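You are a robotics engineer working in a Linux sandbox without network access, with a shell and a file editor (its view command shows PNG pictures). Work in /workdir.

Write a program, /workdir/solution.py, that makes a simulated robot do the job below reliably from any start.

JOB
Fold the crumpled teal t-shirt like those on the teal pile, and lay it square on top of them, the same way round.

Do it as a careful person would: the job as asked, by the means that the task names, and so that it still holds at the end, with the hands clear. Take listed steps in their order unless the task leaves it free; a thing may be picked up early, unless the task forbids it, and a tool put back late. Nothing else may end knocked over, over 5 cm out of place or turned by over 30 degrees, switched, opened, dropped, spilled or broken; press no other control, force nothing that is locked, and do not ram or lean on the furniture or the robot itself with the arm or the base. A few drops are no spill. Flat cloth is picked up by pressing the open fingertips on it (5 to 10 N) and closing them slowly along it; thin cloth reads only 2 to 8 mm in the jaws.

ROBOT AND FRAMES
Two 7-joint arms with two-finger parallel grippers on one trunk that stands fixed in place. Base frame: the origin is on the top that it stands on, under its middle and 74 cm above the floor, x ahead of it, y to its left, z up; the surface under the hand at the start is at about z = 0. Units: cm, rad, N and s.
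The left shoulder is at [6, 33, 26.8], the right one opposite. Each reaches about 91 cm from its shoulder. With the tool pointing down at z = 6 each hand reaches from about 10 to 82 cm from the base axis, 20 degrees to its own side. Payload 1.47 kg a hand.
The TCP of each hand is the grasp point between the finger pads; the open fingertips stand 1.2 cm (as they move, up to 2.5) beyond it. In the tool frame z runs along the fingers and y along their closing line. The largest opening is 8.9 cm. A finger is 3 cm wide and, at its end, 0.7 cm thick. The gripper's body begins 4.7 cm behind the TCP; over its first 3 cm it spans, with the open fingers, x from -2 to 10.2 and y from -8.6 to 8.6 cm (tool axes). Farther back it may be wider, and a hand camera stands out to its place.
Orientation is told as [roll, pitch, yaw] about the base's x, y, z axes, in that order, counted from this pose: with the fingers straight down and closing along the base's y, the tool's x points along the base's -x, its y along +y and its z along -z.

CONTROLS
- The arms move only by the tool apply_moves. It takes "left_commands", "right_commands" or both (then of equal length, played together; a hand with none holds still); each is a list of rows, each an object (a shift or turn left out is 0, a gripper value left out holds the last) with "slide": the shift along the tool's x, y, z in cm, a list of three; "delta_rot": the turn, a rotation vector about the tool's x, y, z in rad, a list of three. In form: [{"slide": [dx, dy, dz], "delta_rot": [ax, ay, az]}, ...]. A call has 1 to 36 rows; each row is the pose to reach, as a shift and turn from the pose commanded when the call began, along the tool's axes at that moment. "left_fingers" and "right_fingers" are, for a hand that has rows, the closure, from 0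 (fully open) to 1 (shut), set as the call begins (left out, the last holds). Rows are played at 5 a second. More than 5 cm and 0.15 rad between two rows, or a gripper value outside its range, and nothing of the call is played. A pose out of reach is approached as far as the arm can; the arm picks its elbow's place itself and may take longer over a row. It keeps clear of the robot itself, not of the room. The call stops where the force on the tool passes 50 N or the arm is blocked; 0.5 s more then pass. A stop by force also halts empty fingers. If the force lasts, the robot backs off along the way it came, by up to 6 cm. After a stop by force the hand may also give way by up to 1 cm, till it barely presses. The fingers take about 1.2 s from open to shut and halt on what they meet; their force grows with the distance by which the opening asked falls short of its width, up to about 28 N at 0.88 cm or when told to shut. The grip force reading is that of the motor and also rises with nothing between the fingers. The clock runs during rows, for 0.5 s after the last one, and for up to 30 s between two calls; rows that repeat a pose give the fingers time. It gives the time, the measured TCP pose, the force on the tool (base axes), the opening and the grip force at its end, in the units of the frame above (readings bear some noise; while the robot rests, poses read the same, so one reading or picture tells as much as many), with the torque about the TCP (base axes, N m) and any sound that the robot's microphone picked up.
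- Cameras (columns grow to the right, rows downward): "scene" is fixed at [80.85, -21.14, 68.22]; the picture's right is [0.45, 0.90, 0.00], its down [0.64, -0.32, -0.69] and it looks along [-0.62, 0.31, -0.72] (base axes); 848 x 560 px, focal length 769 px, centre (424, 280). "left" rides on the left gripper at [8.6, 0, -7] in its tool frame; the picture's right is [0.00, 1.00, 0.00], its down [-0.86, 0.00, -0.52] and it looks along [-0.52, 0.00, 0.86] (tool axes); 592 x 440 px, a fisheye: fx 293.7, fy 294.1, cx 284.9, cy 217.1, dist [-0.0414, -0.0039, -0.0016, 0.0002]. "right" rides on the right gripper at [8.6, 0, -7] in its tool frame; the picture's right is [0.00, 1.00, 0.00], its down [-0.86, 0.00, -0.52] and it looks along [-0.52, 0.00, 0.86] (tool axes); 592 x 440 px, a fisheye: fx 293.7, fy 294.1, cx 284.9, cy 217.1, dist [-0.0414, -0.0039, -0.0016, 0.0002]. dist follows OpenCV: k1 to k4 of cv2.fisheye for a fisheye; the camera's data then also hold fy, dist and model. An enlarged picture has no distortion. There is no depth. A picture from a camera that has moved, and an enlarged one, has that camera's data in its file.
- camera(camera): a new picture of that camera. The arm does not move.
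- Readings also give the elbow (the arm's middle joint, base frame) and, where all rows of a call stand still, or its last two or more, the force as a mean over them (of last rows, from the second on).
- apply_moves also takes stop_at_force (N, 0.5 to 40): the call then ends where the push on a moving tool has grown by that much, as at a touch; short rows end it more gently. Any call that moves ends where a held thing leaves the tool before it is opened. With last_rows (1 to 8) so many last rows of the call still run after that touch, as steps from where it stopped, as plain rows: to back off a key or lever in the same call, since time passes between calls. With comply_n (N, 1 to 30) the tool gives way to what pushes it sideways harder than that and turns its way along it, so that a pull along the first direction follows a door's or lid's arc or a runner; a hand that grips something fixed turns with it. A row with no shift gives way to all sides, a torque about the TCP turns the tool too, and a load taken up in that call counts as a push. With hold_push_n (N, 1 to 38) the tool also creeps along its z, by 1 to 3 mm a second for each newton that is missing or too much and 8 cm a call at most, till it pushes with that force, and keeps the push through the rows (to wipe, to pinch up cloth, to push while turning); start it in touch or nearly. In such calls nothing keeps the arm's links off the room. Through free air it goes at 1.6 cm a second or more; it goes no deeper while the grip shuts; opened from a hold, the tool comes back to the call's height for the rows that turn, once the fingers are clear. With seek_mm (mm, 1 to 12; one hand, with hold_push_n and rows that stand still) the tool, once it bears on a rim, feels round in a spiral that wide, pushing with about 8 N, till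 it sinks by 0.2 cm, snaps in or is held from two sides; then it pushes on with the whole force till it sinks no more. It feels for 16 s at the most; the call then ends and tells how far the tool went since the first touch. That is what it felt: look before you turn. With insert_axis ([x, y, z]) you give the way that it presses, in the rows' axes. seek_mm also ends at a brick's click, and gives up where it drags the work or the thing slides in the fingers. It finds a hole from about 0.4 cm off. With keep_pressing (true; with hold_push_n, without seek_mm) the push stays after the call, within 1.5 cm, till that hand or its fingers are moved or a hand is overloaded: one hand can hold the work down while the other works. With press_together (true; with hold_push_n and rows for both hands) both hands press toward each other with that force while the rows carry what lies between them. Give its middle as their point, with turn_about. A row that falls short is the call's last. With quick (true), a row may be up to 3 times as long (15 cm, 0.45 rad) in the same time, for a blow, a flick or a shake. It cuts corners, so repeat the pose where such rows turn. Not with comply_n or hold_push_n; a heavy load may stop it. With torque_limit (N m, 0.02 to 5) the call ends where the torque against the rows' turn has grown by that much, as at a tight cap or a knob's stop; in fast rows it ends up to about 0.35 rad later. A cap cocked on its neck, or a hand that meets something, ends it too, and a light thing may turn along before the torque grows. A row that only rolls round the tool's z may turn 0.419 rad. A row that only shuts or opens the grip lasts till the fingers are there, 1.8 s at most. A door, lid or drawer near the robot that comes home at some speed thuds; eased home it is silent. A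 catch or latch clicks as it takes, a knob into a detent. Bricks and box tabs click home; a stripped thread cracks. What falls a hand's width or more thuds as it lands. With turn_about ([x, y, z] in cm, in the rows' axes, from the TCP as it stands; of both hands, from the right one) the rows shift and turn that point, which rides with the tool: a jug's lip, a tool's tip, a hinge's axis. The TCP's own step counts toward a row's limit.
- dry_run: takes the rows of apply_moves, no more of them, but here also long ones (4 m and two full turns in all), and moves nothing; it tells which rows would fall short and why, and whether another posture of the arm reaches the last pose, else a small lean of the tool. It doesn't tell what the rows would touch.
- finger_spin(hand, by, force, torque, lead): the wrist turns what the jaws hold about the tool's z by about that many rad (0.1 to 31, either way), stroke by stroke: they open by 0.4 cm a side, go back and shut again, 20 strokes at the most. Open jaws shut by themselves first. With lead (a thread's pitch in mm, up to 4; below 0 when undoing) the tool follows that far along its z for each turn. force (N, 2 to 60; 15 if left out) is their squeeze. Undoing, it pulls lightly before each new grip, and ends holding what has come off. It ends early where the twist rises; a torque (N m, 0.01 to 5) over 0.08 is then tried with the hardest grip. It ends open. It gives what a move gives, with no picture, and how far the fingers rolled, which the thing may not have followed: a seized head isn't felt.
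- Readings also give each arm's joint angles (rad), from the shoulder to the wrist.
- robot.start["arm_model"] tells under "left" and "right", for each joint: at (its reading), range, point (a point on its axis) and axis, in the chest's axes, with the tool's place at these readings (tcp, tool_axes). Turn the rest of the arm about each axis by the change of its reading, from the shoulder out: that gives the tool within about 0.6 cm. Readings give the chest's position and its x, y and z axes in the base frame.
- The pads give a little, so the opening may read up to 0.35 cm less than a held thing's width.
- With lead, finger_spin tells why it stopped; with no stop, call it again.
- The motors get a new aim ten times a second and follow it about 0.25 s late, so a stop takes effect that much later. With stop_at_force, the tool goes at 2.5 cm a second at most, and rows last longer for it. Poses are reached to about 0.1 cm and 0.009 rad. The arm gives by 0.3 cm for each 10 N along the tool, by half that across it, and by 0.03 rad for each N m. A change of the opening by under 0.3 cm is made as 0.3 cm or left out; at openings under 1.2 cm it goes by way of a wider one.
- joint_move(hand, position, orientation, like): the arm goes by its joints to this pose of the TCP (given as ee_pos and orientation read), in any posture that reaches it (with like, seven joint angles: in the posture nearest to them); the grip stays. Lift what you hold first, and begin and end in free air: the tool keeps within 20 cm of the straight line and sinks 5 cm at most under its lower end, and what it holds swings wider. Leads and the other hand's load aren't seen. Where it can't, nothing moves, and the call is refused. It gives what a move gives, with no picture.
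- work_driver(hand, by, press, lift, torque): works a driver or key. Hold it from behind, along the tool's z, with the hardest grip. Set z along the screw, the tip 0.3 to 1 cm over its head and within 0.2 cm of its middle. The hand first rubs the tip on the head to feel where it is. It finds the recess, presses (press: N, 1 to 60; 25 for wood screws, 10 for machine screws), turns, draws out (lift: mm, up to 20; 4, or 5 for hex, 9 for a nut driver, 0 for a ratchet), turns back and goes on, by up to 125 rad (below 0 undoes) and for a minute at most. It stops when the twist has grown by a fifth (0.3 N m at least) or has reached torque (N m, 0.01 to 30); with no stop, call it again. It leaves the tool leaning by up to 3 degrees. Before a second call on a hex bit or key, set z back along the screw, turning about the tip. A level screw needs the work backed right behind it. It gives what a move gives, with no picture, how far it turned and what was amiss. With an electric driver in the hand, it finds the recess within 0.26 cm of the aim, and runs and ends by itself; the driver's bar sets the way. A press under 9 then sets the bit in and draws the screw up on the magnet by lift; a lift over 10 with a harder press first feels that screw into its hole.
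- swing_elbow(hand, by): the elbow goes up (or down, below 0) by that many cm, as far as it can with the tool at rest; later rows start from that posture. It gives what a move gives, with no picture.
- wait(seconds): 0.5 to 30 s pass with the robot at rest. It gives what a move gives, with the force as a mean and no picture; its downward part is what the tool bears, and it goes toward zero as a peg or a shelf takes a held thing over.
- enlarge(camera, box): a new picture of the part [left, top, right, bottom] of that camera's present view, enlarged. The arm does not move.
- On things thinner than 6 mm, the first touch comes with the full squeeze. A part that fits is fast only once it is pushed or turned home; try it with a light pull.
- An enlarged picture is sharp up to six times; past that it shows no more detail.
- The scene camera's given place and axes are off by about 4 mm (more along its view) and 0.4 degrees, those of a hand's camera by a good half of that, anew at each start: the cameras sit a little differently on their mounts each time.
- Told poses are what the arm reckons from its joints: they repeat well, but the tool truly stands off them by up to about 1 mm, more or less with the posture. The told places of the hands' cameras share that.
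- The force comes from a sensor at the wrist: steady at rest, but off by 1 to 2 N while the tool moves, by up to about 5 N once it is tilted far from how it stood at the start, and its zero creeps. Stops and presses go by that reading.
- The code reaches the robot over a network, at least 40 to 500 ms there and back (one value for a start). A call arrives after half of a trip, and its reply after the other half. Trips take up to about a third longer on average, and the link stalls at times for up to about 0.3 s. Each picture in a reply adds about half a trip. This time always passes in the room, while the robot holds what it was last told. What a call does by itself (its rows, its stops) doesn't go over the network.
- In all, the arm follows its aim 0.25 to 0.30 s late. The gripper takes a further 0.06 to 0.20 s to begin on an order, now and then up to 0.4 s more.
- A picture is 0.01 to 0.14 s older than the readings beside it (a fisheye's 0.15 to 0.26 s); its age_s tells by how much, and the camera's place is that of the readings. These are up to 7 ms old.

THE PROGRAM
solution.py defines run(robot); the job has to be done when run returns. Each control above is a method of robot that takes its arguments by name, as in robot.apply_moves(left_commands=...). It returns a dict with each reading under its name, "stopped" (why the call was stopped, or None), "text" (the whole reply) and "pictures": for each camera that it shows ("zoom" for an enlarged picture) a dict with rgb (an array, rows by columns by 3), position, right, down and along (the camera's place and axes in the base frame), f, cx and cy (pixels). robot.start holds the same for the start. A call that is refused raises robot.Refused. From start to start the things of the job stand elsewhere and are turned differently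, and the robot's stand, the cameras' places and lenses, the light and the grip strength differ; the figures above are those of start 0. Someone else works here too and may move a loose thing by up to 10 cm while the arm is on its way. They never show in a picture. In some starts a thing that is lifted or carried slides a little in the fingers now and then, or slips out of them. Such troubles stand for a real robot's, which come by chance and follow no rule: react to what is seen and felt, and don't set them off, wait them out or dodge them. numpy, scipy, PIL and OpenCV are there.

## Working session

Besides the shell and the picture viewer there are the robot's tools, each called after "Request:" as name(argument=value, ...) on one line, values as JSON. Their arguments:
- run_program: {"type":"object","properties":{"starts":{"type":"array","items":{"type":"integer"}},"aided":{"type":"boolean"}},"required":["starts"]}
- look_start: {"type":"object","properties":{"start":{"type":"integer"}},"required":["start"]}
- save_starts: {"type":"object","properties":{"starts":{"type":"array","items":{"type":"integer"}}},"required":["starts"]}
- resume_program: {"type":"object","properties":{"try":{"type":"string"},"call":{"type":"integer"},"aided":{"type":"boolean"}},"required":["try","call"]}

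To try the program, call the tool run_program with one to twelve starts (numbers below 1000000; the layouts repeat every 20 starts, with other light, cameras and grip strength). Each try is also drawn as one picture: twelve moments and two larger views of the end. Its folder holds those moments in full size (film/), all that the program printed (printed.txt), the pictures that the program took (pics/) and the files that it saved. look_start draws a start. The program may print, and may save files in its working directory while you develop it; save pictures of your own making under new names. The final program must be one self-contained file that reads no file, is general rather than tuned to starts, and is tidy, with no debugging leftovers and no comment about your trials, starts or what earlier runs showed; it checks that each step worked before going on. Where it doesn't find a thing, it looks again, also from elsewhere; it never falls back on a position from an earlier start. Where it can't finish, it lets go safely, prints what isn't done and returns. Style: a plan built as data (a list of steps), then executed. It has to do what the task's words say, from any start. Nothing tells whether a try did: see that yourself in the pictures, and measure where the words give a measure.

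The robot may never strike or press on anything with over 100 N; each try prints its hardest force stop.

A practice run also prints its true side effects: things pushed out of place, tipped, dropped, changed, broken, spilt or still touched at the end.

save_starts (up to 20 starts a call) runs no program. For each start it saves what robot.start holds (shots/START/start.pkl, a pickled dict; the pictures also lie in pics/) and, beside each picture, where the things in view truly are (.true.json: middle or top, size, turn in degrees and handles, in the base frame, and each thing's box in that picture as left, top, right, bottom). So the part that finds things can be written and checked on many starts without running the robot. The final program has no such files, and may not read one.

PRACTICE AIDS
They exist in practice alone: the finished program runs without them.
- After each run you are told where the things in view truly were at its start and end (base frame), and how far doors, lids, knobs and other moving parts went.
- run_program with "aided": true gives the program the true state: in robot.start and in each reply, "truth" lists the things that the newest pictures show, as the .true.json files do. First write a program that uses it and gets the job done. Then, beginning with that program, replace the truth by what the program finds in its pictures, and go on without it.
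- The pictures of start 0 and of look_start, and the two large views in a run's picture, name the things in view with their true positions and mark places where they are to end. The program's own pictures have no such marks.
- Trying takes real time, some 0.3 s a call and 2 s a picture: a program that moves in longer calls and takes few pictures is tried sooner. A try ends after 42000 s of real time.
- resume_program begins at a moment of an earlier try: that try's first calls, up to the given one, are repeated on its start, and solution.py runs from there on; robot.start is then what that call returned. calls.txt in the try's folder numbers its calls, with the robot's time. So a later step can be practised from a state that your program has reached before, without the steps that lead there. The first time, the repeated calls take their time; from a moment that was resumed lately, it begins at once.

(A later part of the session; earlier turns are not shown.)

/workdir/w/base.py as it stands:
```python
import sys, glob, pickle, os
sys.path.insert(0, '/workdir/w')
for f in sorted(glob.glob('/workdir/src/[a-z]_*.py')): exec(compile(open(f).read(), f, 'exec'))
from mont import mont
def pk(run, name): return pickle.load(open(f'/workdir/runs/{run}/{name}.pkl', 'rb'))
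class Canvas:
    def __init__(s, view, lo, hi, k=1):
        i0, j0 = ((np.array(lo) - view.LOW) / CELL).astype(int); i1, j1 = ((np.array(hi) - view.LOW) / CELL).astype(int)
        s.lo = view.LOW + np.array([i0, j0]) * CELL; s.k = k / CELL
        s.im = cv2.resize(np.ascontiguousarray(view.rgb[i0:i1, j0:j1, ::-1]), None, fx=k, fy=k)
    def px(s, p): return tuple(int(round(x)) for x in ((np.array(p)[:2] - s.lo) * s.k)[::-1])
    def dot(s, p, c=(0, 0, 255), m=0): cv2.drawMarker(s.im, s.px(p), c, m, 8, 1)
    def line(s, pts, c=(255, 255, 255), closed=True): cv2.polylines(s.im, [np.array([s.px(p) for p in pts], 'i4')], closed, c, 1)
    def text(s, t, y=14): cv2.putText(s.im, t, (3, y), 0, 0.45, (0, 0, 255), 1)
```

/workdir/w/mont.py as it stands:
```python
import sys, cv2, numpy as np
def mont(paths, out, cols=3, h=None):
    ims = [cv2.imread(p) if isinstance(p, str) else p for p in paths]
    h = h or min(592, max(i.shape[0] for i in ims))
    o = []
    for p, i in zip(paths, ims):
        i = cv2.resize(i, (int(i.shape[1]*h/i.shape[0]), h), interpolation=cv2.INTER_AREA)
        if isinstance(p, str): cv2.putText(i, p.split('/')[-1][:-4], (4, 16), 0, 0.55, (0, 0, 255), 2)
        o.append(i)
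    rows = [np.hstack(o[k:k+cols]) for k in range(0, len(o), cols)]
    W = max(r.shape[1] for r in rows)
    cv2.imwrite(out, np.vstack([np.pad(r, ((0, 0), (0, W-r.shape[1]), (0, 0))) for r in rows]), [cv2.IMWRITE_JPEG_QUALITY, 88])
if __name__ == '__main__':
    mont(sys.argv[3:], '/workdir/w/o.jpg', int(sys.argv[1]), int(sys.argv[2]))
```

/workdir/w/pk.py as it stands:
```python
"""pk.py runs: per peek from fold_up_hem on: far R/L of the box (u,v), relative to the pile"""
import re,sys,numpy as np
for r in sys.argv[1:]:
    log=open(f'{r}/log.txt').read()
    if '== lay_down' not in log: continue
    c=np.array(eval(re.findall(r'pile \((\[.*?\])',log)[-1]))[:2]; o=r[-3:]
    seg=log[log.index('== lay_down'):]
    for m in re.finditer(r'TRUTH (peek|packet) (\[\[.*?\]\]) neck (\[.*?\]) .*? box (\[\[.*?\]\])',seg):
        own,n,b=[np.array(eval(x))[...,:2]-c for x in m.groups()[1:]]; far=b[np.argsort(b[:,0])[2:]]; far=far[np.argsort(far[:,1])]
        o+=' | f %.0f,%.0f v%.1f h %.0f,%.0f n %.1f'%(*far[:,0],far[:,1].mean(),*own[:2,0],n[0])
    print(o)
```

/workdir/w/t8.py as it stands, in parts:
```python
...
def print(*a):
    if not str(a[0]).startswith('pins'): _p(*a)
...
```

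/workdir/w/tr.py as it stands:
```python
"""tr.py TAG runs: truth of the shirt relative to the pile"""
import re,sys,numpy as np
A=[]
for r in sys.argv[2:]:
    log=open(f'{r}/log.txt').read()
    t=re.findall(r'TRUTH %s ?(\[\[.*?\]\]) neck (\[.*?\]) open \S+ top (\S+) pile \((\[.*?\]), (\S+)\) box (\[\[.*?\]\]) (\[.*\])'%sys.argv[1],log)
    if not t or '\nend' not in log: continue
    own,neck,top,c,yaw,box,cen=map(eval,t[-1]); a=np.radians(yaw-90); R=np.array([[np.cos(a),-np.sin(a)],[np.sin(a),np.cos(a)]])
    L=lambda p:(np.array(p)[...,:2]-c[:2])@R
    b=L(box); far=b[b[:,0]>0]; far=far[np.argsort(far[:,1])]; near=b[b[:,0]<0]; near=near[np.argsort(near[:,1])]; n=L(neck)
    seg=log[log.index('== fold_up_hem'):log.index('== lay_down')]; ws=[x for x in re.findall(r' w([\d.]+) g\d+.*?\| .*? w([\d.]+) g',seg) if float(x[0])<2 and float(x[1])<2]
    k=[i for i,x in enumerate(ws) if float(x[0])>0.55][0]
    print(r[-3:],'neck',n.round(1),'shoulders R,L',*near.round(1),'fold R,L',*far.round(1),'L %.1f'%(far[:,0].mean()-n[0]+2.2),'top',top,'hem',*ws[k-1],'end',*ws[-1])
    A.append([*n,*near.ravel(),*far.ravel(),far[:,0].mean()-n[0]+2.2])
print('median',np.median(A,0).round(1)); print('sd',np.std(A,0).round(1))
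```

Request:
run_program(starts=[200,201,202,203,204,206,207,208,209,211,212,219], aided=true)

```text
start 200: the program ran to its end; ended at 231 s after 148 calls; force stops 0; side effects: none; picture: runs/054_start200/film.png
truly, at the start (base frame, cm): teal t-shirt middle [47.2, 4.0, 2.0], its own corners (two of the hem, then the upper outer ends) [[60.3, 6.1, 0.2], [56.1, 9.0, 0.2], [55.6, 5.8, 0.5], [50.9, 10.1, 6.8]], the middle of its top edge [44.0, -20.5, 0.8], 26% lying open; folded teal t-shirt middle [47.0, 45.0, 2.9], turned 91.0 degrees; folded teal t-shirt middle [46.4, 45.7, 0.9], turned 89.0 degrees
truly, at the end (base frame, cm): teal t-shirt middle [48.5, 45.4, 5.3], its own corners (two of the hem, then the upper outer ends) [[32.4, 36.5, 4.5], [35.5, 53.2, 4.6], [47.6, 44.6, 5.7], [44.6, 49.2, 5.1]], the middle of its top edge [31.5, 46.3, 4.1], 28% lying open; folded teal t-shirt middle [47.0, 44.9, 2.9], turned 91.0 degrees; folded teal t-shirt middle [46.4, 45.7, 0.9], turned 89.0 degrees

start 201: the program ran to its end; ended at 239 s after 147 calls; force stops 0; side effects: none; picture: runs/054_start201/film.png
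truly, at the start (base frame, cm): teal t-shirt middle [46.5, -11.9, 2.0], its own corners (two of the hem, then the upper outer ends) [[59.4, -9.2, 0.2], [55.0, -6.4, 0.2], [54.7, -9.7, 0.5], [49.8, -5.6, 6.8]], the middle of its top edge [44.5, -36.6, 0.8], 26% lying open; folded teal t-shirt middle [42.0, 34.9, 2.9], turned 91.0 degrees; folded teal t-shirt middle [41.4, 35.7, 0.9], turned 89.0 degrees
truly, at the end (base frame, cm): teal t-shirt middle [44.1, 35.3, 5.3], its own corners (two of the hem, then the upper outer ends) [[26.5, 26.5, 4.4], [29.6, 46.5, 4.7], [42.1, 31.9, 4.4], [42.1, 38.9, 5.3]], the middle of its top edge [28.0, 34.5, 4.1], 27% lying open; folded teal t-shirt middle [42.0, 34.9, 2.9], turned 91.0 degrees; folded teal t-shirt middle [41.4, 35.7, 0.9], turned 89.0 degrees

start 202: the program ran to its end; ended at 270 s after 147 calls; force stops 0; side effects: none; picture: runs/054_start202/film.png
truly, at the start (base frame, cm): teal t-shirt middle [48.5, 1.2, 2.0], its own corners (two of the hem, then the upper outer ends) [[61.0, 5.4, 0.2], [56.3, 7.6, 0.2], [56.4, 4.4, 0.5], [51.0, 7.8, 6.8]], the middle of its top edge [49.3, -23.5, 0.8], 26% lying open; folded teal t-shirt middle [47.0, 45.0, 2.9], turned 91.0 degrees
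truly, at the end (base frame, cm): teal t-shirt middle [47.9, 44.1, 5.1], its own corners (two of the hem, then the upper outer ends) [[33.1, 40.3, 4.7], [36.6, 53.5, 5.0], [47.6, 43.5, 4.4], [42.0, 48.9, 5.9]], the middle of its top edge [30.9, 46.3, 4.1], 28% lying open; folded teal t-shirt middle [47.0, 45.0, 2.9], turned 91.0 degrees; folded teal t-shirt middle [46.4, 45.7, 0.9], turned 89.0 degrees

start 203: the program ran to its end; ended at 245 s after 149 calls; force stops 0; side effects: none; picture: runs/054_start203/film.png
truly, at the start (base frame, cm): teal t-shirt middle [51.4, -4.4, 2.0], its own corners (two of the hem, then the upper outer ends) [[64.6, -3.5, 0.2], [60.6, -0.2, 0.2], [59.9, -3.4, 0.5], [55.6, 1.3, 6.8]], the middle of its top edge [46.0, -28.6, 0.8], 26% lying open; folded teal t-shirt middle [47.0, 45.0, 2.9], turned 91.0 degrees; folded teal t-shirt middle [46.4, 45.7, 0.9], turned 89.0 degrees
truly, at the end (base frame, cm): teal t-shirt middle [49.5, 45.0, 5.4], its own corners (two of the hem, then the upper outer ends) [[32.6, 37.8, 4.2], [36.9, 52.7, 4.4], [46.2, 40.8, 4.4], [48.0, 48.0, 4.8]], the middle of its top edge [32.3, 45.0, 4.1], 27% lying open; folded teal t-shirt middle [47.0, 45.0, 2.9], turned 91.0 degrees; folded teal t-shirt middle [46.4, 45.7, 0.9], turned 89.0 degrees

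start 204: the program ran to its end; ended at 72 s after 51 calls; force stops 0; side effects: none; picture: runs/054_start204/film.png
truly, at the start (base frame, cm): teal t-shirt middle [47.1, 2.4, 2.0], its own corners (two of the hem, then the upper outer ends) [[60.2, 3.5, 0.2], [56.3, 6.8, 0.2], [55.5, 3.6, 0.5], [51.2, 8.2, 6.8]], the middle of its top edge [41.9, -21.8, 0.8], 26% lying open; folded teal t-shirt middle [47.0, 50.0, 2.9], turned 91.0 degrees; folded teal t-shirt middle [46.4, 50.7, 0.9], turned 89.0 degrees
truly, at the end (base frame, cm): teal t-shirt middle [46.0, -7.0, 1.7], its own corners (two of the hem, then the upper outer ends) [[64.1, -35.2, 0.2], [41.3, -38.2, 1.3], [36.5, -11.8, 0.4], [54.8, 11.0, 2.4]], the middle of its top edge [41.9, 18.2, 0.4], 35% lying open
hang the shirt up by one side: the cloth slipped out of the left hand
hang the shirt up by one side: no hem corner shows on the heap
Gave up: no hem corner shows on the heap. Not done: hang the shirt up by one side; lay it out and fold that side in; open the collar; hang it smooth;

start 206: the program ran to its end; ended at 326 s after 174 calls; force stops 0; side effects: none; picture: runs/054_start206/film.png
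truly, at the start (base frame, cm): teal t-shirt middle [49.4, -3.4, 2.0], its own corners (two of the hem, then the upper outer ends) [[62.5, -1.5, 0.2], [58.3, 1.5, 0.2], [57.7, -1.7, 0.5], [53.1, 2.7, 6.8]], the middle of its top edge [45.8, -27.9, 0.8], 26% lying open; folded teal t-shirt middle [47.0, 45.0, 2.9], turned 91.0 degrees
truly, at the end (base frame, cm): teal t-shirt middle [49.2, 45.4, 5.2], its own corners (two of the hem, then the upper outer ends) [[33.5, 38.1, 4.2], [37.7, 52.9, 4.9], [46.8, 43.8, 4.4], [52.6, 46.8, 5.0]], the middle of its top edge [32.0, 45.4, 4.1], 28% lying open; folded teal t-shirt middle [46.8, 44.9, 2.9], turned 91.0 degrees; folded teal t-shirt middle [46.2, 45.7, 0.9], turned 88.0 degrees
open the collar: the collar lies folded over
open the collar: the collar lies folded over

start 207: the program ran to its end; ended at 196 s after 108 calls; force stops 0; side effects: none; picture: runs/054_start207/film.png
truly, at the start (base frame, cm): teal t-shirt middle [49.2, -9.0, 2.0], its own corners (two of the hem, then the upper outer ends) [[62.4, -8.9, 0.2], [58.7, -5.4, 0.2], [57.7, -8.5, 0.5], [53.7, -3.5, 6.8]], the middle of its top edge [42.3, -32.8, 0.8], 26% lying open; folded teal t-shirt middle [47.0, 35.0, 2.9], turned 91.0 degrees; folded teal t-shirt middle [46.4, 35.7, 0.9], turned 89.0 degrees
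truly, at the end (base frame, cm): teal t-shirt middle [44.3, -10.6, 1.2], its own corners (two of the hem, then the upper outer ends) [[51.7, -29.0, 1.1], [36.5, -29.0, 1.2], [46.8, -0.7, 2.5], [39.0, 1.0, 1.4]], the middle of its top edge [43.3, 12.3, 0.2], 35% lying open
bring the hem within reach: a pose is out of reach
Gave up: a pose is out of reach. Not done: bring the hem within reach; fold the hem up; lay the shirt on the pile; smooth its shoulders.

start 208: the program ran to its end; ended at 236 s after 146 calls; force stops 0; side effects: none; picture: runs/054_start208/film.png
truly, at the start (base frame, cm): teal t-shirt middle [43.0, 5.1, 2.0], its own corners (two of the hem, then the upper outer ends) [[55.2, 10.2, 0.2], [50.4, 12.1, 0.2], [50.7, 8.8, 0.5], [45.1, 11.9, 6.8]], the middle of its top edge [45.5, -19.5, 0.8], 26% lying open; folded teal t-shirt middle [42.0, 49.9, 2.9], turned 91.0 degrees; folded teal t-shirt middle [41.4, 50.7, 0.9], turned 89.0 degrees
truly, at the end (base frame, cm): teal t-shirt middle [45.0, 50.4, 5.3], its own corners (two of the hem, then the upper outer ends) [[30.3, 44.0, 4.1], [35.6, 60.6, 4.6], [42.5, 47.6, 4.4], [42.3, 55.1, 7.0]], the middle of its top edge [28.6, 53.0, 5.0], 27% lying open; folded teal t-shirt middle [42.0, 50.0, 2.9], turned 91.0 degrees; folded teal t-shirt middle [41.4, 50.7, 0.9], turned 89.0 degrees

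start 209: the program ran to its end; ended at 267 s after 170 calls; force stops 0; side effects: none; picture: runs/054_start209/film.png
truly, at the start (base frame, cm): teal t-shirt middle [47.6, -0.4, 2.0], its own corners (two of the hem, then the upper outer ends) [[60.8, -1.4, 0.2], [57.3, 2.5, 0.2], [56.1, -0.6, 0.5], [52.5, 4.7, 6.8]], the middle of its top edge [38.8, -23.5, 0.8], 26% lying open; folded teal t-shirt middle [47.0, 45.0, 2.9], turned 91.0 degrees; folded teal t-shirt middle [46.4, 45.7, 0.9], turned 89.0 degrees
truly, at the end (base frame, cm): teal t-shirt middle [49.5, 46.0, 5.2], its own corners (two of the hem, then the upper outer ends) [[34.3, 38.8, 4.7], [36.9, 54.8, 4.9], [47.8, 43.6, 5.1], [55.8, 44.3, 4.4]], the middle of its top edge [33.3, 48.1, 6.4], 28% lying open; folded teal t-shirt middle [47.0, 45.0, 2.9], turned 91.0 degrees; folded teal t-shirt middle [46.4, 45.7, 0.9], turned 89.0 degrees
open the collar: the collar lies folded over
open the collar: the collar lies folded over

start 211: the program ran to its end; ended at 265 s after 146 calls; force stops 0; side effects: none; picture: runs/054_start211/film.png
truly, at the start (base frame, cm): teal t-shirt middle [44.0, 2.6, 2.0], its own corners (two of the hem, then the upper outer ends) [[57.2, 3.2, 0.2], [53.3, 6.6, 0.2], [52.5, 3.5, 0.5], [48.2, 8.3, 6.8]], the middle of its top edge [38.1, -21.4, 0.8], 26% lying open; folded teal t-shirt middle [42.0, 44.9, 2.9], turned 91.0 degrees; folded teal t-shirt middle [41.4, 45.7, 0.9], turned 89.0 degrees
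truly, at the end (base frame, cm): teal t-shirt middle [43.1, 44.4, 5.3], its own corners (two of the hem, then the upper outer ends) [[27.4, 36.0, 4.4], [33.4, 52.2, 4.6], [38.8, 40.5, 5.8], [37.2, 50.4, 6.6]], the middle of its top edge [25.4, 45.0, 4.1], 29% lying open; folded teal t-shirt middle [42.0, 45.0, 2.9], turned 91.0 degrees; folded teal t-shirt middle [41.4, 45.7, 0.9], turned 89.0 degrees

start 212: the program ran to its end; ended at 252 s after 153 calls; force stops 0; side effects: none; picture: runs/054_start212/film.png
truly, at the start (base frame, cm): teal t-shirt middle [43.6, -1.8, 2.0], its own corners (two of the hem, then the upper outer ends) [[56.6, 0.2, 0.2], [52.4, 3.2, 0.2], [51.9, -0.1, 0.5], [47.2, 4.3, 6.8]], the middle of its top edge [40.2, -26.3, 0.8], 26% lying open; folded teal t-shirt middle [37.0, 44.9, 2.9], turned 91.0 degrees; folded teal t-shirt middle [36.4, 45.7, 0.9], turned 89.0 degrees
truly, at the end (base frame, cm): teal t-shirt middle [39.6, 45.2, 5.1], its own corners (two of the hem, then the upper outer ends) [[23.7, 39.0, 4.7], [25.1, 50.8, 4.7], [36.3, 43.1, 4.4], [34.0, 49.3, 5.5]], the middle of its top edge [22.4, 46.6, 4.1], 28% lying open; folded teal t-shirt middle [37.0, 45.0, 2.9], turned 91.0 degrees; folded teal t-shirt middle [36.4, 45.7, 0.9], turned 89.0 degrees

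start 219: the program ran to its end; ended at 290 s after 152 calls; force stops 0; side effects: none; picture: runs/054_start219/film.png
truly, at the start (base frame, cm): teal t-shirt middle [41.6, 6.7, 2.0], its own corners (two of the hem, then the upper outer ends) [[54.1, 11.0, 0.2], [49.4, 13.2, 0.2], [49.5, 9.9, 0.5], [44.1, 13.3, 6.8]], the middle of its top edge [42.7, -18.1, 0.8], 26% lying open; folded teal t-shirt middle [42.0, 49.9, 2.9], turned 91.0 degrees; folded teal t-shirt middle [41.4, 50.7, 0.9], turned 89.0 degrees
truly, at the end (base frame, cm): teal t-shirt middle [42.1, 49.3, 5.3], its own corners (two of the hem, then the upper outer ends) [[25.6, 42.5, 4.9], [27.5, 56.2, 4.5], [41.1, 47.4, 4.4], [37.5, 54.4, 6.6]], the middle of its top edge [26.4, 52.9, 4.1], 26% lying open; folded teal t-shirt middle [42.0, 49.9, 2.9], turned 91.0 degrees; folded teal t-shirt middle [41.4, 50.7, 0.9], turned 89.0 degrees
```

```bash
cd /workdir; python3 w/fin.py runs/054_*; python3 w/tr.py "" runs/054_*; python3 w/pk.py runs/054_*; grep -h "^label" runs/054_*/log.txt
```

```text
054_start200 u -17.6..18.0 (35.6) v -14.9..14.4 (29.2) fill 0.91 h [5.8 6.8 7.6] top 8.0 neck [-15.5   1.7]
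054_start201 u -16.5..18.1 (34.6) v -14.1..13.9 (28.0) fill 0.93 h [5.4 6.2 7.2] top 7.7 neck [-14.   -0.2]
054_start202 u -18.5..17.1 (35.6) v -16.2..13.5 (29.8) fill 0.88 h [5.6 6.2 7. ] top 7.6 neck [-16.1   1.6]
054_start203 u -16.5..18.9 (35.4) v -14.1..14.1 (28.2) fill 0.89 h [5.4 6.8 7.6] top 8.3 neck [-14.7   0.3]
runs/054_start204 no end
054_start206 u -17.0..18.1 (35.1) v -13.5..15.0 (28.5) fill 0.92 h [5.2 6.  6.8] top 7.9 neck [-14.8   0.8]
runs/054_start207 no end
054_start208 u -16.5..19.0 (35.5) v -14.2..13.8 (28.0) fill 0.90 h [5.4 6.2 7. ] top 8.0 neck [-13.3   3.2]
054_start209 u -17.9..18.4 (36.2) v -14.0..15.5 (29.5) fill 0.87 h [4.8 6.2 7. ] top 8.0 neck [-13.6   3.3]
054_start211 u -18.5..17.9 (36.4) v -15.5..13.5 (29.0) fill 0.88 h [5.2 6.2 7.2] top 7.8 neck [-16.6   0.3]
054_start212 u -16.4..18.9 (35.2) v -14.1..14.2 (28.4) fill 0.91 h [5.4 6.  6.8] top 7.9 neck [-14.6   1.9]
054_start219 u -18.6..17.4 (36.0) v -16.1..13.6 (29.8) fill 0.87 h [6.  6.6 7.4] top 7.6 neck [-15.5   3.3]
200 neck [-15.5   1.7] shoulders R,L [-17.1 -11.7] [-15.2  14.1] fold R,L [ 15.3 -14.9] [17.  14.4] L 33.8 top 8.0 hem 0.39 0.39 end 0.83 0.81
201 neck [-14.   -0.2] shoulders R,L [-14.5 -13.2] [-14.4  13.2] fold R,L [ 16.2 -14.5] [17.3 13.8] L 33.0 top 7.7 hem 0.45 0.36 end 0.81 0.76
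202 neck [-16.1   1.6] shoulders R,L [-18.1 -11.8] [-15.4  12.5] fold R,L [ 14.1 -15.9] [15.8 12.8] L 33.2 top 7.6 hem 0.32 0.36 end 0.84 0.84
203 neck [-14.7   0.3] shoulders R,L [-15.7 -10.3] [-15.  13.] fold R,L [ 15.3 -14.6] [18.5 13.9] L 33.8 top 8.3 hem 0.24 0.24 end 0.64 0.64
206 neck [-14.8   0.8] shoulders R,L [-16. -10.] [-15.9  13.2] fold R,L [ 17.  -13.5] [17.4 14.7] L 34.2 top 7.9 hem 0.28 0.33 end 0.75 0.68
208 neck [-13.3   3.2] shoulders R,L [-15.1 -10.2] [-14.9  12.7] fold R,L [ 16.6 -13.3] [18.8 12.7] L 33.2 top 8.0 hem 0.25 0.28 end 0.73 0.64
209 neck [-13.6   3.3] shoulders R,L [-12.3 -13.8] [-13.9  14.2] fold R,L [ 15.9 -14.1] [17.7 15.5] L 32.6 top 8.0 hem 0.35 0.38 end 0.7 0.67
211 neck [-16.6   0.3] shoulders R,L [-17.2 -11.8] [-17.2  13.2] fold R,L [ 14.9 -15.7] [17.7 12.6] L 35.1 top 7.8 hem 0.2 0.27 end 0.65 0.75
212 neck [-14.6   1.9] shoulders R,L [-14.1 -12. ] [-14.7  13.2] fold R,L [ 16.7 -14.2] [17.6 13.4] L 33.9 top 7.9 hem 0.28 0.28 end 0.76 0.97
219 neck [-15.5   3.3] shoulders R,L [-16.2 -13.1] [-15.6  12.4] fold R,L [ 13.  -15.4] [16.8 11.3] L 32.7 top 7.6 hem 0.32 0.45 end 0.72 0.99
median [-14.7   1.6 -15.8 -11.8 -15.1  13.2  15.6 -14.5  17.5  13.6  33.5]
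sd [1.  1.3 1.6 1.2 0.9 0.6 1.2 0.8 0.8 1.2 0.7]
200 | f 25,26 v-0.2 h 16,18 n 20.2 | f 17,18 v0.2 h -12,-10 n -7.1 | f 17,17 v0.5 h -14,-11 n -15.2 | f 17,17 v0.5 h -15,-12 n -15.2 | f 16,17 v0.1 h -15,-12 n -15.5 | f 16,17 v0.1 h -15,-12 n -15.5
201 | f 25,26 v0.0 h 16,18 n 19.3 | f 17,17 v-0.0 h -13,-11 n -9.4 | f 17,17 v-0.0 h -15,-12 n -13.3 | f 17,17 v0.0 h -15,-12 n -13.8 | f 16,17 v-0.0 h -16,-12 n -14.0 | f 16,17 v-0.0 h -16,-12 n -14.0
202 | f 26,25 v-0.5 h 14,19 n 19.9 | f 16,16 v-0.6 h -13,-9 n -7.7 | f 16,16 v-0.6 h -14,-10 n -15.5 | f 14,16 v-1.3 h -14,-10 n -16.0 | f 14,16 v-1.3 h -14,-10 n -16.1 | f 14,16 v-1.3 h -14,-10 n -16.1
203 | f 24,25 v0.1 h 16,16 n 18.7 | f 16,18 v0.0 h -12,-10 n -9.2 | f 16,18 v0.0 h -14,-10 n -14.6 | f 16,18 v-0.0 h -14,-10 n -14.7 | f 16,18 v-0.0 h -14,-10 n -14.7 | f 16,18 v-0.0 h -14,-10 n -14.7
206 | f 28,26 v1.4 h 16,17 n 19.1 | f 19,17 v1.7 h -12,-9 n -8.7 | f 19,17 v1.7 h -13,-9 n -13.0 | f 18,17 v0.9 h -13,-9 n -14.4 | f 17,17 v0.9 h -13,-9 n -14.8 | f 17,17 v0.9 h -13,-9 n -14.8
208 | f 26,26 v-1.0 h 14,19 n 19.1 | f 18,19 v0.2 h -11,-7 n -7.6 | f 18,19 v0.2 h -12,-6 n -12.4 | f 17,19 v0.0 h -12,-6 n -12.8 | f 17,19 v0.0 h -12,-6 n -13.4 | f 17,19 v0.0 h -12,-6 n -13.4
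209 | f 28,26 v0.0 h 16,19 n 18.8 | f 19,17 v0.9 h -11,-10 n -9.3 | f 19,17 v0.9 h -12,-10 n -13.5 | f 19,17 v0.9 h -13,-10 n -13.6 | f 19,17 v0.9 h -13,-10 n -13.7 | f 16,17 v1.0 h -13,-10 n -13.7
211 | f 25,26 v-1.2 h 15,19 n 20.7 | f 16,18 v-1.2 h -12,-8 n -7.8 | f 16,18 v-1.2 h -14,-8 n -15.9 | f 15,18 v-1.2 h -15,-9 n -16.6 | f 15,18 v-1.2 h -15,-9 n -16.6 | f 15,18 v-1.2 h -15,-9 n -16.6
212 | f 24,22 v0.6 h 16,18 n 20.7 | f 17,17 v-0.0 h -12,-11 n -6.9 | f 17,18 v-0.1 h -13,-12 n -8.0 | f 17,17 v-0.1 h -13,-12 n -14.3 | f 17,17 v-0.1 h -13,-12 n -14.6 | f 17,17 v-0.1 h -13,-12 n -14.6
219 | f 22,25 v-2.2 h 14,16 n 19.9 | f 14,17 v-1.4 h -14,-12 n -7.9 | f 14,17 v-1.4 h -16,-14 n -9.5 | f 13,17 v-1.8 h -16,-14 n -13.7 | f 13,17 v-1.8 h -16,-14 n -15.6 | f 13,17 v-1.8 h -16,-14 n -15.6
label [-2.2   0.55] -5.2
label [-0.81 -0.07] 1.3
label [-2.44 -0.59] -5.7
label [-0.8   1.03] -4.5
label [-1.71 -0.14] -0.5
label [-0.1   0.75] -5.2
label [-1.72  2.13] -11.6
label [-2.92 -0.03] -0.4
label [0.78 1.36] -2.1
label [-2.33  0.43] -6.5
```

View /workdir/w/o.jpg

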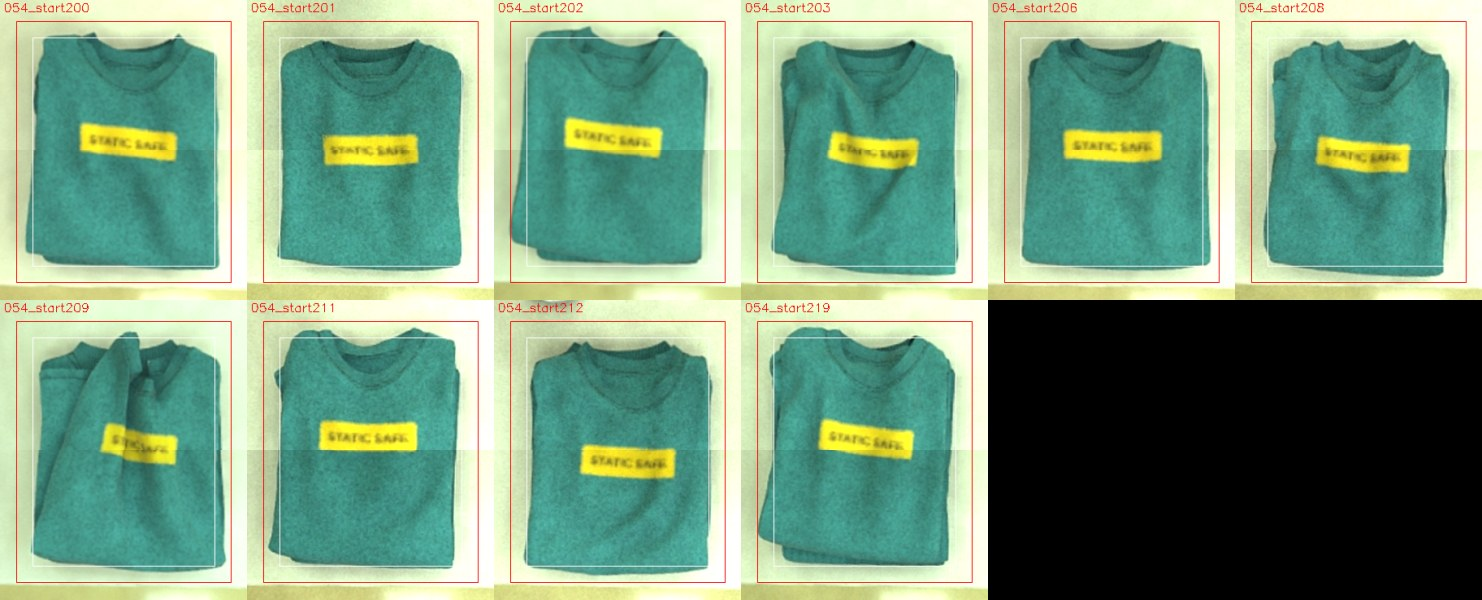

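```bash
cd /workdir && sed -n '/== take_cuff/,/SAY/p' runs/054_start204/log.txt | head -24 | sed -E 's/ j[-0-9.,]+ e[-0-9.,]+//g' | cut -c1-260 | tail -15; echo; sed -n '/== bring_hem/,$p' runs/054_start207/log.txt | head -18 | cut -c1-480; echo; sed -n '/== smooth/,$p' runs/054_start209/log.txt | sed -E 's/ j[-0-9.,]+ e[-0-9.,]+//g' | cut -c1-160 | grep -v TRUTH | sed -n '2,4p;9,12p'
```

```text
#27 t=28 apply 34.6,10.4,20.0 o0.00,-0.00,0.96 F-0.5,-0.2,-0.5 w0.12 g29 | 60.9,-32.1,26.0 o-0.01,0.35,-1.57 F0.1,0.0,0.0 w8.88 g0
== take_hem
#28 t=31 apply 34.7,10.4,20.0 o0.00,-0.00,0.96 F-0.3,-0.2,-0.2 w0.12 g28 | 60.9,3.7,7.6 o0.01,0.00,-1.92 F0.2,0.5,-0.1 w4.39 g0
#29 t=33 apply 34.7,10.4,20.0 o0.00,-0.00,0.96 F-0.7,-0.3,-0.4 w0.12 g28 | 60.8,3.6,2.8 o0.00,-0.00,-1.92 F0.3,0.3,2.2 w4.39 g0
#30 t=35 apply 34.7,10.4,20.0 o0.00,-0.00,0.96 F-0.4,-0.2,-0.5 w0.12 g28 | 60.9,3.7,2.8 o-0.00,0.01,-1.92 F-0.5,0.2,4.5 w0.23 g29
== hang
#31 t=39 apply 37.5,17.1,54.0 o0.00,0.01,1.57 F-0.2,0.0,-1.0 w0.04 g28 | 37.5,-33.9,53.9 o-0.01,-0.00,-1.58 F0.0,0.3,-0.8 w0.23 g28
SAY hang the shirt up by one side: the cloth slipped out of the left hand
== take_cuff
#36 t=56 apply 47.8,18.2,38.0 o-0.00,0.35,1.57 F0.2,0.1,-0.7 w8.88 g0 | 47.9,-17.2,38.0 o-0.00,0.34,-1.57 F0.1,0.2,0.3 w8.88 g0
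#39 t=58 apply 46.7,11.4,38.0 o-0.00,0.35,1.57 F-0.3,0.2,-0.2 w8.88 g0 | 46.7,-33.9,37.9 o0.01,0.35,-1.56 F0.2,0.1,-0.1 w8.88 g0
SAY hang the shirt up by one side: no hem corner shows on the heap
== take_cuff
#44 t=63 apply 47.0,6.1,38.0 o0.00,0.35,1.57 F-0.2,-0.1,-0.3 w8.88 g0 | 47.0,-29.3,38.0 o-0.00,0.35,-1.57 F0.3,0.1,0.1 w8.88 g0
SAY Gave up: no hem corner shows on the heap. Not done: hang the shirt up by one side; lay it out and fold that side in; open the collar; hang it smooth; fold the near side in; turn the sleeve in; bring the hem within reach; fold the hem up; lay the shirt on t

== bring_hem_nearer
carry 24
#84 t=159 apply 30.8,-38.6,22.4 o-0.20,0.30,1.56 F0.0,0.3,0.2 w4.43 g0 j-1.5,-0.9,2.4,0.9,0.6,1.1,-0.5 e8,7,41 | 57.5,-39.0,22.4 o-0.10,0.00,-1.57 F-0.4,0.0,-0.2 w4.37 g0 j0.4,0.3,-0.6,1.7,0.2,1.3,-1.8 e19,-30,54
#85 t=161 apply 31.2,-38.6,7.8 o-0.10,0.24,1.58 F-0.1,0.3,0.1 w4.43 g0 j-1.6,-1.1,2.5,0.9,0.6,1.0,-0.6 e10,5,36 | 57.4,-39.0,7.6 o-0.10,0.00,-1.56 F-0.6,0.1,-0.4 w4.37 g0 j0.4,0.5,-0.6,1.9,0.3,0.9,-1.9 e23,-29,51
#88 t=166 apply 31.2,-38.7,2.9 o-0.10,0.24,1.58 F-0.2,0.5,2.0 w4.43 g0 j-1.6,-1.2,2.5,0.9,0.7,0.9,-0.6 e10,4,33 | 57.5,-39.0,2.7 o-0.10,0.00,-1.56 F-0.3,0.2,0.3 w4.37 g0 j0.4,0.6,-0.5,1.9,0.4,0.8,-1.9 e26,-28,49
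#89 t=167 apply 31.2,-38.6,3.0 o-0.10,0.24,1.58 F0.8,0.3,4.7 w0.28 g28 j-1.6,-1.2,2.5,0.9,0.7,0.9,-0.6 e10,4,33 | 57.5,-39.1,2.8 o-0.10,0.00,-1.56 F-2.9,0.4,5.3 w0.4 g28 j0.4,0.6,-0.5,1.9,0.4,0.8,-1.9 e26,-28,49
#90 t=172 apply 31.2,-15.2,4.7 o0.00,-0.00,1.58 F0.3,0.0,0.8 w0.25 g28 j-1.4,-0.6,2.4,1.9,0.6,0.8,-0.8 e6,12,48 | 57.1,-15.0,4.7 o0.00,-0.01,-1.57 F-1.2,-0.1,1.5 w0.4 g28 j0.7,0.5,-0.4,1.9,0.3,0.7,-1.4 e22,-22,50
#91 t=174 apply 31.2,-15.2,4.7 o0.01,0.00,1.58 F-0.9,0.1,0.3 w3.04 g0 j-1.4,-0.6,2.4,1.9,0.6,0.8,-0.9 e6,12,48 | 57.1,-14.9,4.6 o0.00,-0.01,-1.57 F0.1,0.0,0.2 w3.07 g0 j0.7,0.5,-0.4,1.9,0.3,0.7,-1.4 e22,-22,50
#92 t=175 apply 31.2,-15.2,16.8 o0.01,0.00,1.58 F-0.1,0.0,0.3 w3.04 g0 j-1.3,-0.4,2.3,1.8,0.4,1.1,-0.7 e6,17,52 | 57.1,-14.9,16.7 o0.00,-0.01,-1.57 F-0.1,0.1,-0.1 w3.07 g0 j0.8,0.3,-0.5,1.8,0.2,1.0,-1.4 e18,-25,53
== check_strip
unwind refused
#93 t=177 apply 31.2,-15.3,18.6 o0.01,0.00,1.58 F0.0,0.2,-0.1 w3.04 g0 j-1.3,-0.4,2.3,1.8,0.4,1.1,-0.7 e6,18,52 | 57.1,-14.9,16.6 o0.00,-0.01,-1.57 F-0.1,-0.1,-0.3 w3.07 g0 j0.8,0.3,-0.5,1.8,0.2,1.0,-1.4 e18,-25,53 left hand out of reach, approached as far as the arm can: row 1 (row 1: the arm would meet the other arm; short by 2.0 cm and 0.0 rad)
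#94 t=178 apply 31.2,-15.2,18.5 o0.01,0.00,1.58 F-0.5,0.4,-0.1 w3.04 g0 j-1.3,-0.4,2.3,1.8,0.4,1.1,-0.7 e6,18,52 | 57.1,-14.9,16.7 o0.00,-0.01,-1.57 F-0.1,0.0,-0.4 w3.07 g0 j0.8,0.3,-0.5,1.8,0.2,1.0,-1.4 e18,-25,53 left hand out of reach, approached as far as the arm can: row 1 (row 1: the arm would meet the other arm; short by 2.9 cm and 0.0 rad)
#95 t=179 apply 31.2,-15.2,18.5 o0.01,0.00,1.58 F-0.3,0.4,0.1 w3.04 g0 j-1.3,-0.4,2.3,1.8,0.4,1.1,-0.7 e6,18,52 | 57.1,-14.9,16.7 o0.00,-0.01,-1.57 F0.0,0.0,-0.4 w3.07 g0 j0.8,0.3,-0.5,1.8,0.2,1.0,-1.4 e18,-25,53 left hand out of reach, approached as far as the arm can: row 1 (row 1: the arm would meet the other arm; short by 2.9 cm and 0.0 rad)
#96 t=180 apply 31.2,-15.2,18.5 o0.01,0.00,1.58 F-0.3,0.2,0.3 w3.04 g0 j-1.3,-0.4,2.3,1.8,0.4,1.1,-0.7 e6,18,52 | 57.1,-14.9,16.7 o0.00,-0.01,-1.57 F0.0,0.0,-0.4 w3.07 g0 j0.8,0.3,-0.5,1.8,0.2,1.0,-1.4 e18,-25,53 left hand out of reach, approached as far as the arm can: row 1 (row 1: the arm would meet the other arm; short by 2.9 cm and 0.0 rad)
#97 t=182 apply 31.2,-15.2,18.5 o0.01,0.00,1.58 F-0.2,0.2,0.0 w3.04 g0 j-1.3,-0.4,2.3,1.8,0.4,1.1,-0.7 e6,18,52 | 57.1,-14.9,16.7 o0.00,-0.01,-1.57 F0.0,0.0,-0.4 w3.07 g0 j0.8,0.3,-0.5,1.8,0.2,1.0,-1.4 e18,-25,53 left hand out of reach, approached as far as the arm can: row 1 (row 1: the arm would meet the other arm; short by 2.9 cm and 0.0 rad)
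#98 t=183 apply 31.2,-15.2,18.5 o0.01,0.00,1.58 F-0.4,0.4,0.1 w3.04 g0 j-1.3,-0.4,2.3,1.8,0.4,1.1,-0.7 e6,18,52 | 57.1,-14.9,16.7 o0.00,-0.01,-1.57 F0.0,-0.1,-0.5 w3.07 g0 j0.8,0.3,-0.5,1.8,0.2,1.0,-1.4 e18,-25,53 left hand out of reach, approached as far as the arm can: row 1 (row 1: the arm would meet the other arm; short by 2.9 cm and 0.0 rad)
SAY bring the hem within reach: a pose is out of reach

#148 t=234 apply 43.1,56.6,8.4 o0.15,0.00,1.59 F0.2,-0.2,0.5 w1.25 g0 | 43.7,33.4,8.7 o0.15,-0.59,1.79 F-1.5,2.7,1.0 w1.28 g0
#149 t=237 apply 43.0,56.5,7.5 o0.14,-0.00,1.59 F0.2,-1.0,5.4 w1.25 g0 | 43.5,34.1,7.6 o0.15,-0.59,1.78 F-0.2,0.0,5.6 w1.28 g0
#150 t=238 apply 41.9,56.5,7.4 o0.12,-0.00,1.58 F0.2,-0.2,3.8 w3.36 g0 | 42.3,34.0,7.6 o0.11,-0.59,1.79 F-0.7,1.4,5.0 w3.33 g0
#156 t=246 apply 37.6,55.5,8.4 o0.15,0.00,1.59 F-0.1,-0.2,0.3 w1.28 g0 | 38.1,34.5,8.6 o0.15,-0.43,1.78 F-1.4,2.1,0.5 w1.28 g0
#157 t=249 apply 37.5,55.5,7.5 o0.15,0.00,1.59 F1.0,-0.8,4.5 w1.28 g0 | 37.9,35.1,7.6 o0.14,-0.43,1.78 F-0.5,-0.6,5.8 w1.25 g0
#158 t=250 apply 36.4,55.4,7.5 o0.12,0.00,1.59 F0.7,0.2,3.8 w3.26 g0 | 36.8,34.9,7.6 o0.12,-0.43,1.78 F-0.8,1.1,5.1 w3.26 g0
#159 t=252 apply 35.1,55.5,7.2 o0.06,-0.00,1.59 F-0.2,0.1,2.9 w5.28 g0 | 35.5,34.9,7.3 o0.05,-0.43,1.78 F-1.0,1.1,4.1 w5.28 g0
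```

```bash
cd /workdir && for s in 209 203; do sed -n '/== fold_up_hem/,$p' runs/054_start$s/log.txt | grep "TRUTH peek" | sed -E 's/ open.*box/ box/' | cut -c14-260; done; ls runs/054_start209/pics/*.png | tail -14 | xargs -n1 basename | tr '\n' ' '; python3 - <<'E'
import glob,re,numpy as np
W=[]
for f in sorted(glob.glob('/workdir/runs/0[3-5]*/log.txt')):
    s=open(f).read()
    if '== take_hem' not in s: continue
    seg=s[s.index('== take_hem'):]; seg=seg[:seg.index('== fold_far')] if '== fold_far' in seg else seg[:3000]
    w=[(float(a),float(b)) for a,b in re.findall(r' w([\d.]+) g\d+.*?\| .*? w([\d.]+) g',seg)]
    w=[x for x in w if x[0]<1]
    W.append((w[0][0],min(x[0] for x in w),min(x[1] for x in w)))
W=np.array(W); print(len(W)); 
for k in range(3): print(np.sort(W[:,k])[:14], np.percentile(W[:,k],[25,50,75,100]))
E
cat runs/0[3-5]*/log.txt | grep -o " w0\.0[0-9]* g[0-9]*\| w-0[.0-9]* g[0-9]*" | sort | uniq -c; cat runs/0*/log.txt | grep -io "left the [a-z ]*\|no longer[a-z ]*\|slip[a-z ]*" | sort | uniq -c
```

```text
 [[52.6, 15.0, 4.0], [35.3, 14.7, 0.8], [48.3, 7.3, 1.2], [38.5, 9.0, 0.5]] neck [44.3, 20.6, 0.2] box [[29.4, -12.6, 2.3], [58.1, -11.5, 0.2], [55.8, 19.7, 1.3], [32.4, 20.5, 0.9]] [44.2, 2.7, 1.2]
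 [[52.3, 14.4, 2.0], [35.9, 13.5, 1.0], [48.5, 6.5, 1.3], [38.7, 8.0, 0.5]] neck [44.6, 15.6, 2.9] box [[31.0, 14.2, 1.9], [29.7, -13.4, 2.6], [58.6, -12.1, 0.2], [58.9, 14.5, 1.1]] [44.4, 1.8, 1.2]
 [[63.1, 37.3, 25.6], [66.0, 55.0, 24.0], [65.4, 43.0, 12.5], [66.5, 42.9, 5.1]] neck [65.8, 45.2, 26.6] box [[65.9, 59.8, 25.3], [65.2, 33.3, 24.0], [75.0, 30.6, -1.0], [73.1, 59.4, -0.8]] [68.3, 45.1, 11.3]
 [[35.6, 38.1, 7.3], [37.0, 54.4, 6.0], [48.0, 43.4, 5.1], [57.1, 44.6, 4.5]] neck [37.7, 45.6, 8.1] box [[36.8, 59.2, 7.3], [37.7, 31.3, 6.6], [65.8, 31.1, 5.6], [64.4, 60.8, 4.2]] [50.8, 45.4, 5.3]
 [[34.5, 38.3, 4.5], [36.8, 54.5, 5.0], [48.1, 43.4, 5.1], [57.1, 44.7, 4.5]] neck [33.5, 45.5, 4.2] box [[33.1, 57.9, 6.7], [35.9, 31.0, 5.4], [65.9, 31.1, 5.4], [64.4, 60.8, 4.1]] [50.7, 45.4, 5.1]
 [[34.3, 38.5, 4.5], [36.9, 54.6, 4.9], [48.1, 43.5, 5.1], [57.1, 44.7, 4.5]] neck [33.4, 45.6, 4.2] box [[32.5, 58.2, 5.1], [35.0, 30.9, 4.3], [65.7, 31.0, 5.5], [64.4, 60.8, 4.1]] [50.6, 45.4, 5.1]
 [[34.3, 38.7, 4.5], [36.9, 54.7, 4.9], [48.1, 43.5, 5.1], [57.0, 44.6, 4.5]] neck [33.3, 45.7, 4.2] box [[32.4, 58.2, 5.3], [34.9, 31.0, 4.5], [65.6, 31.0, 5.7], [64.4, 60.8, 4.1]] [50.5, 45.4, 5.1]
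 [[51.1, 17.7, 3.5], [36.5, 16.7, 1.5], [47.8, 11.3, 1.9], [36.0, 10.7, 0.5]] neck [43.7, 23.4, 0.2] box [[31.0, 22.3, 1.7], [29.3, -10.6, 2.2], [57.2, -10.2, 1.4], [56.4, 22.0, 1.0]] [43.7, 5.0, 1.2]
 [[50.9, 16.7, 4.7], [36.7, 15.9, 1.5], [47.5, 11.0, 1.9], [36.0, 10.3, 0.5]] neck [43.7, 18.7, 2.1] box [[29.3, -11.0, 1.8], [57.3, -10.2, 1.3], [57.6, 17.3, 1.6], [34.3, 20.3, 0.6]] [43.6, 4.5, 1.2]
 [[62.6, 34.5, 24.0], [63.5, 52.0, 23.8], [62.9, 40.9, 13.8], [65.1, 47.9, 12.6]] neck [65.7, 44.3, 27.2] box [[65.9, 58.5, 1.4], [61.1, 34.1, 23.2], [70.6, 30.9, 0.7], [71.6, 59.2, 1.0]] [67.6, 44.9, 11.8]
 [[34.5, 36.1, 7.3], [36.8, 52.5, 5.2], [46.3, 40.9, 4.4], [48.0, 48.0, 4.8]] neck [37.8, 45.1, 8.8] box [[36.7, 32.5, 8.8], [63.0, 30.8, 5.6], [65.3, 59.2, 6.0], [36.7, 57.9, 8.0]] [49.9, 44.9, 5.6]
 [[32.8, 37.4, 4.7], [36.9, 52.7, 4.4], [46.3, 40.9, 4.4], [48.0, 48.0, 4.8]] neck [32.4, 44.9, 4.1] box [[32.6, 57.8, 6.1], [34.4, 32.2, 7.3], [63.0, 30.8, 5.6], [65.4, 59.2, 5.9]] [49.8, 44.9, 5.5]
 [[32.6, 36.9, 4.6], [36.9, 52.7, 4.4], [46.2, 40.8, 4.4], [48.0, 48.0, 4.8]] neck [32.3, 45.0, 4.1] box [[31.8, 57.7, 5.0], [33.3, 32.1, 4.5], [62.7, 30.7, 5.6], [65.3, 59.2, 6.0]] [49.6, 45.0, 5.4]
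 [[32.6, 37.8, 4.2], [36.9, 52.7, 4.4], [46.2, 40.8, 4.4], [48.0, 48.0, 4.8]] neck [32.3, 45.0, 4.1] box [[31.8, 57.7, 4.8], [31.5, 34.4, 5.9], [62.6, 30.7, 5.7], [65.3, 59.2, 6.0]] [49.5, 45.0, 5.4]
140_right.png 142_left.png 144_left.png 150_left.png 151_right.png 156_left.png 165_left.png 170_left.png 172_left.png 176_left.png 185_left.png 194_left.png 198_left.png 201_left.png 72
[0.12 0.15 0.16 0.16 0.16 0.18 0.19 0.19 0.19 0.19 0.19 0.19 0.19 0.2 ] [0.2  0.21 0.24 0.26]
[0.04 0.11 0.16 0.16 0.16 0.18 0.19 0.19 0.19 0.19 0.19 0.19 0.19 0.2 ] [0.2  0.21 0.24 0.26]
[0.18 0.19 0.19 0.2  0.2  0.21 0.22 0.23 0.23 0.23 0.23 0.23 0.23 0.23] [0.23   0.24   0.2525 0.48  ]
      2  w0.0 g0
      8  w0.0 g13
      2  w0.0 g14
     11  w0.0 g16
      9  w0.0 g17
     10  w0.0 g18
      3  w0.0 g19
      7  w0.0 g20
     44  w0.0 g21
     20  w0.0 g22
     21  w0.0 g23
      1  w0.04 g1
      3  w0.04 g28
      1  w0.07 g1
      1  w0.07 g27
      2 slipped out of the left hand
```

```bash
cd /workdir && sed -n '/== see_packet/,$p' runs/054_start209/log.txt | cut -c1-330 | head -8; sed -n '/== smooth/,$p' runs/054_start209/log.txt | grep -v TRUTH | sed -n '13,15p' | cut -c1-330; cat > w/crop.py <<'E'
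import sys,cv2,numpy as np
sys.path.insert(0,'/workdir/w')
from mont import mont
mont([f'/workdir/runs/{sys.argv[1]}/pics/{n}.png' for n in sys.argv[2:]],'/workdir/w/o.jpg',4,290)
E
python3 w/crop.py 054_start209 176_left 185_left 194_left 198_left
```

```text
== see_packet
#164 t=258 apply 33.3,55.4,14.0 o0.01,0.00,1.59 F-0.1,0.0,0.0 w8.9 g0 j-2.3,1.3,1.9,2.5,-1.2,1.6,-1.3 e-9,57,35 | 38.6,5.5,29.9 o-0.00,-0.01,1.79 F-0.1,-0.1,0.2 w8.9 g0 j1.8,0.1,-0.9,1.7,0.1,1.3,2.1 e9,-26,55
#165 t=262 joint 33.3,55.4,32.0 o-0.00,0.00,1.57 F0.0,-0.1,0.0 w8.9 g0 j0.3,-0.6,-0.7,2.2,-0.4,1.5,-1.9 e-7,40,53 | 38.5,5.4,29.9 o0.00,-0.00,1.79 F-0.2,0.0,0.2 w8.9 g0 j1.8,0.1,-0.9,1.7,0.1,1.3,2.1 e9,-25,55
#166 t=264 apply 42.5,55.3,38.0 o0.00,0.35,1.59 F0.1,-0.2,-0.3 w8.9 g0 j0.6,0.1,-1.4,1.6,0.3,1.8,-2.3 e12,35,56 | 38.5,5.5,29.9 o0.00,-0.00,1.79 F-0.1,0.2,0.4 w8.9 g0 j1.8,0.1,-0.9,1.7,0.1,1.3,2.1 e9,-25,55
#168 t=266 joint 42.6,55.3,32.0 o0.00,0.00,1.57 F-0.1,-0.1,0.0 w8.9 g0 j0.4,-0.3,-0.9,2.0,-0.2,1.4,-1.9 e3,38,56 | 38.5,5.4,29.9 o0.00,-0.00,1.79 F0.0,0.1,0.3 w8.9 g0 j1.8,0.1,-0.9,1.7,0.1,1.3,2.1 e9,-25,55
#169 t=267 apply 52.5,55.4,38.0 o-0.00,0.35,1.58 F0.3,-0.5,-0.3 w8.9 g0 j0.0,0.5,-1.0,1.2,0.6,1.9,-2.3 e22,37,52 | 38.6,5.4,29.9 o0.00,-0.00,1.79 F-0.2,-0.1,0.4 w8.9 g0 j1.8,0.1,-0.9,1.7,0.1,1.3,2.1 e9,-25,55
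label [-1.72  2.13] -11.6
   TRUTH packet [[34.3, 38.8, 4.7], [36.9, 54.8, 4.9], [47.8, 43.6, 5.1], [55.8, 44.3, 4.4]] neck [33.3, 48.1, 6.4] open 0.28 top 8.0 pile ([47.0, 45.0, 2.9], 91.0) box [[32.9, 59.0, 5.6], [34.9, 31.0, 4.5], [63.1, 31.2, 4.7], [64.4, 60.8, 4.5]] [49.5, 46.0, 5.2]
#160 t=253 apply 34.1,55.5,6.7 o0.03,-0.00,1.59 F-0.1,-0.4,3.3 w7.1 g1 j-2.2,1.4,1.7,2.5,-1.4,1.5,-1.3 e-7,59,33 | 34.5,34.8,6.9 o0.02,-0.43,1.78 F-1.0,1.3,4.4 w7.1 g1 j1.4,1.0,-0.5,1.2,1.0,0.8,1.9 e12,-7,40
#161 t=254 apply 33.2,55.4,6.0 o0.01,0.00,1.59 F-0.2,0.3,2.6 w8.93 g1 j-2.3,1.4,1.7,2.5,-1.4,1.5,-1.3 e-9,58,33 | 33.5,34.9,6.2 o0.00,-0.43,1.78 F-0.8,1.5,4.2 w8.93 g0 j1.5,1.0,-0.5,1.3,1.0,0.8,1.9 e11,-7,40
#162 t=256 apply 33.3,55.4,14.0 o0.01,0.00,1.59 F-0.2,0.1,-0.1 w8.9 g0 j-2.3,1.3,1.9,2.5,-1.2,1.6,-1.3 e-9,57,35 | 33.6,34.8,14.0 o0.01,-0.43,1.78 F-0.8,1.5,0.9 w8.9 g0 j1.5,0.9,-0.6,1.3,0.9,0.9,2.0 e11,-8,43
```

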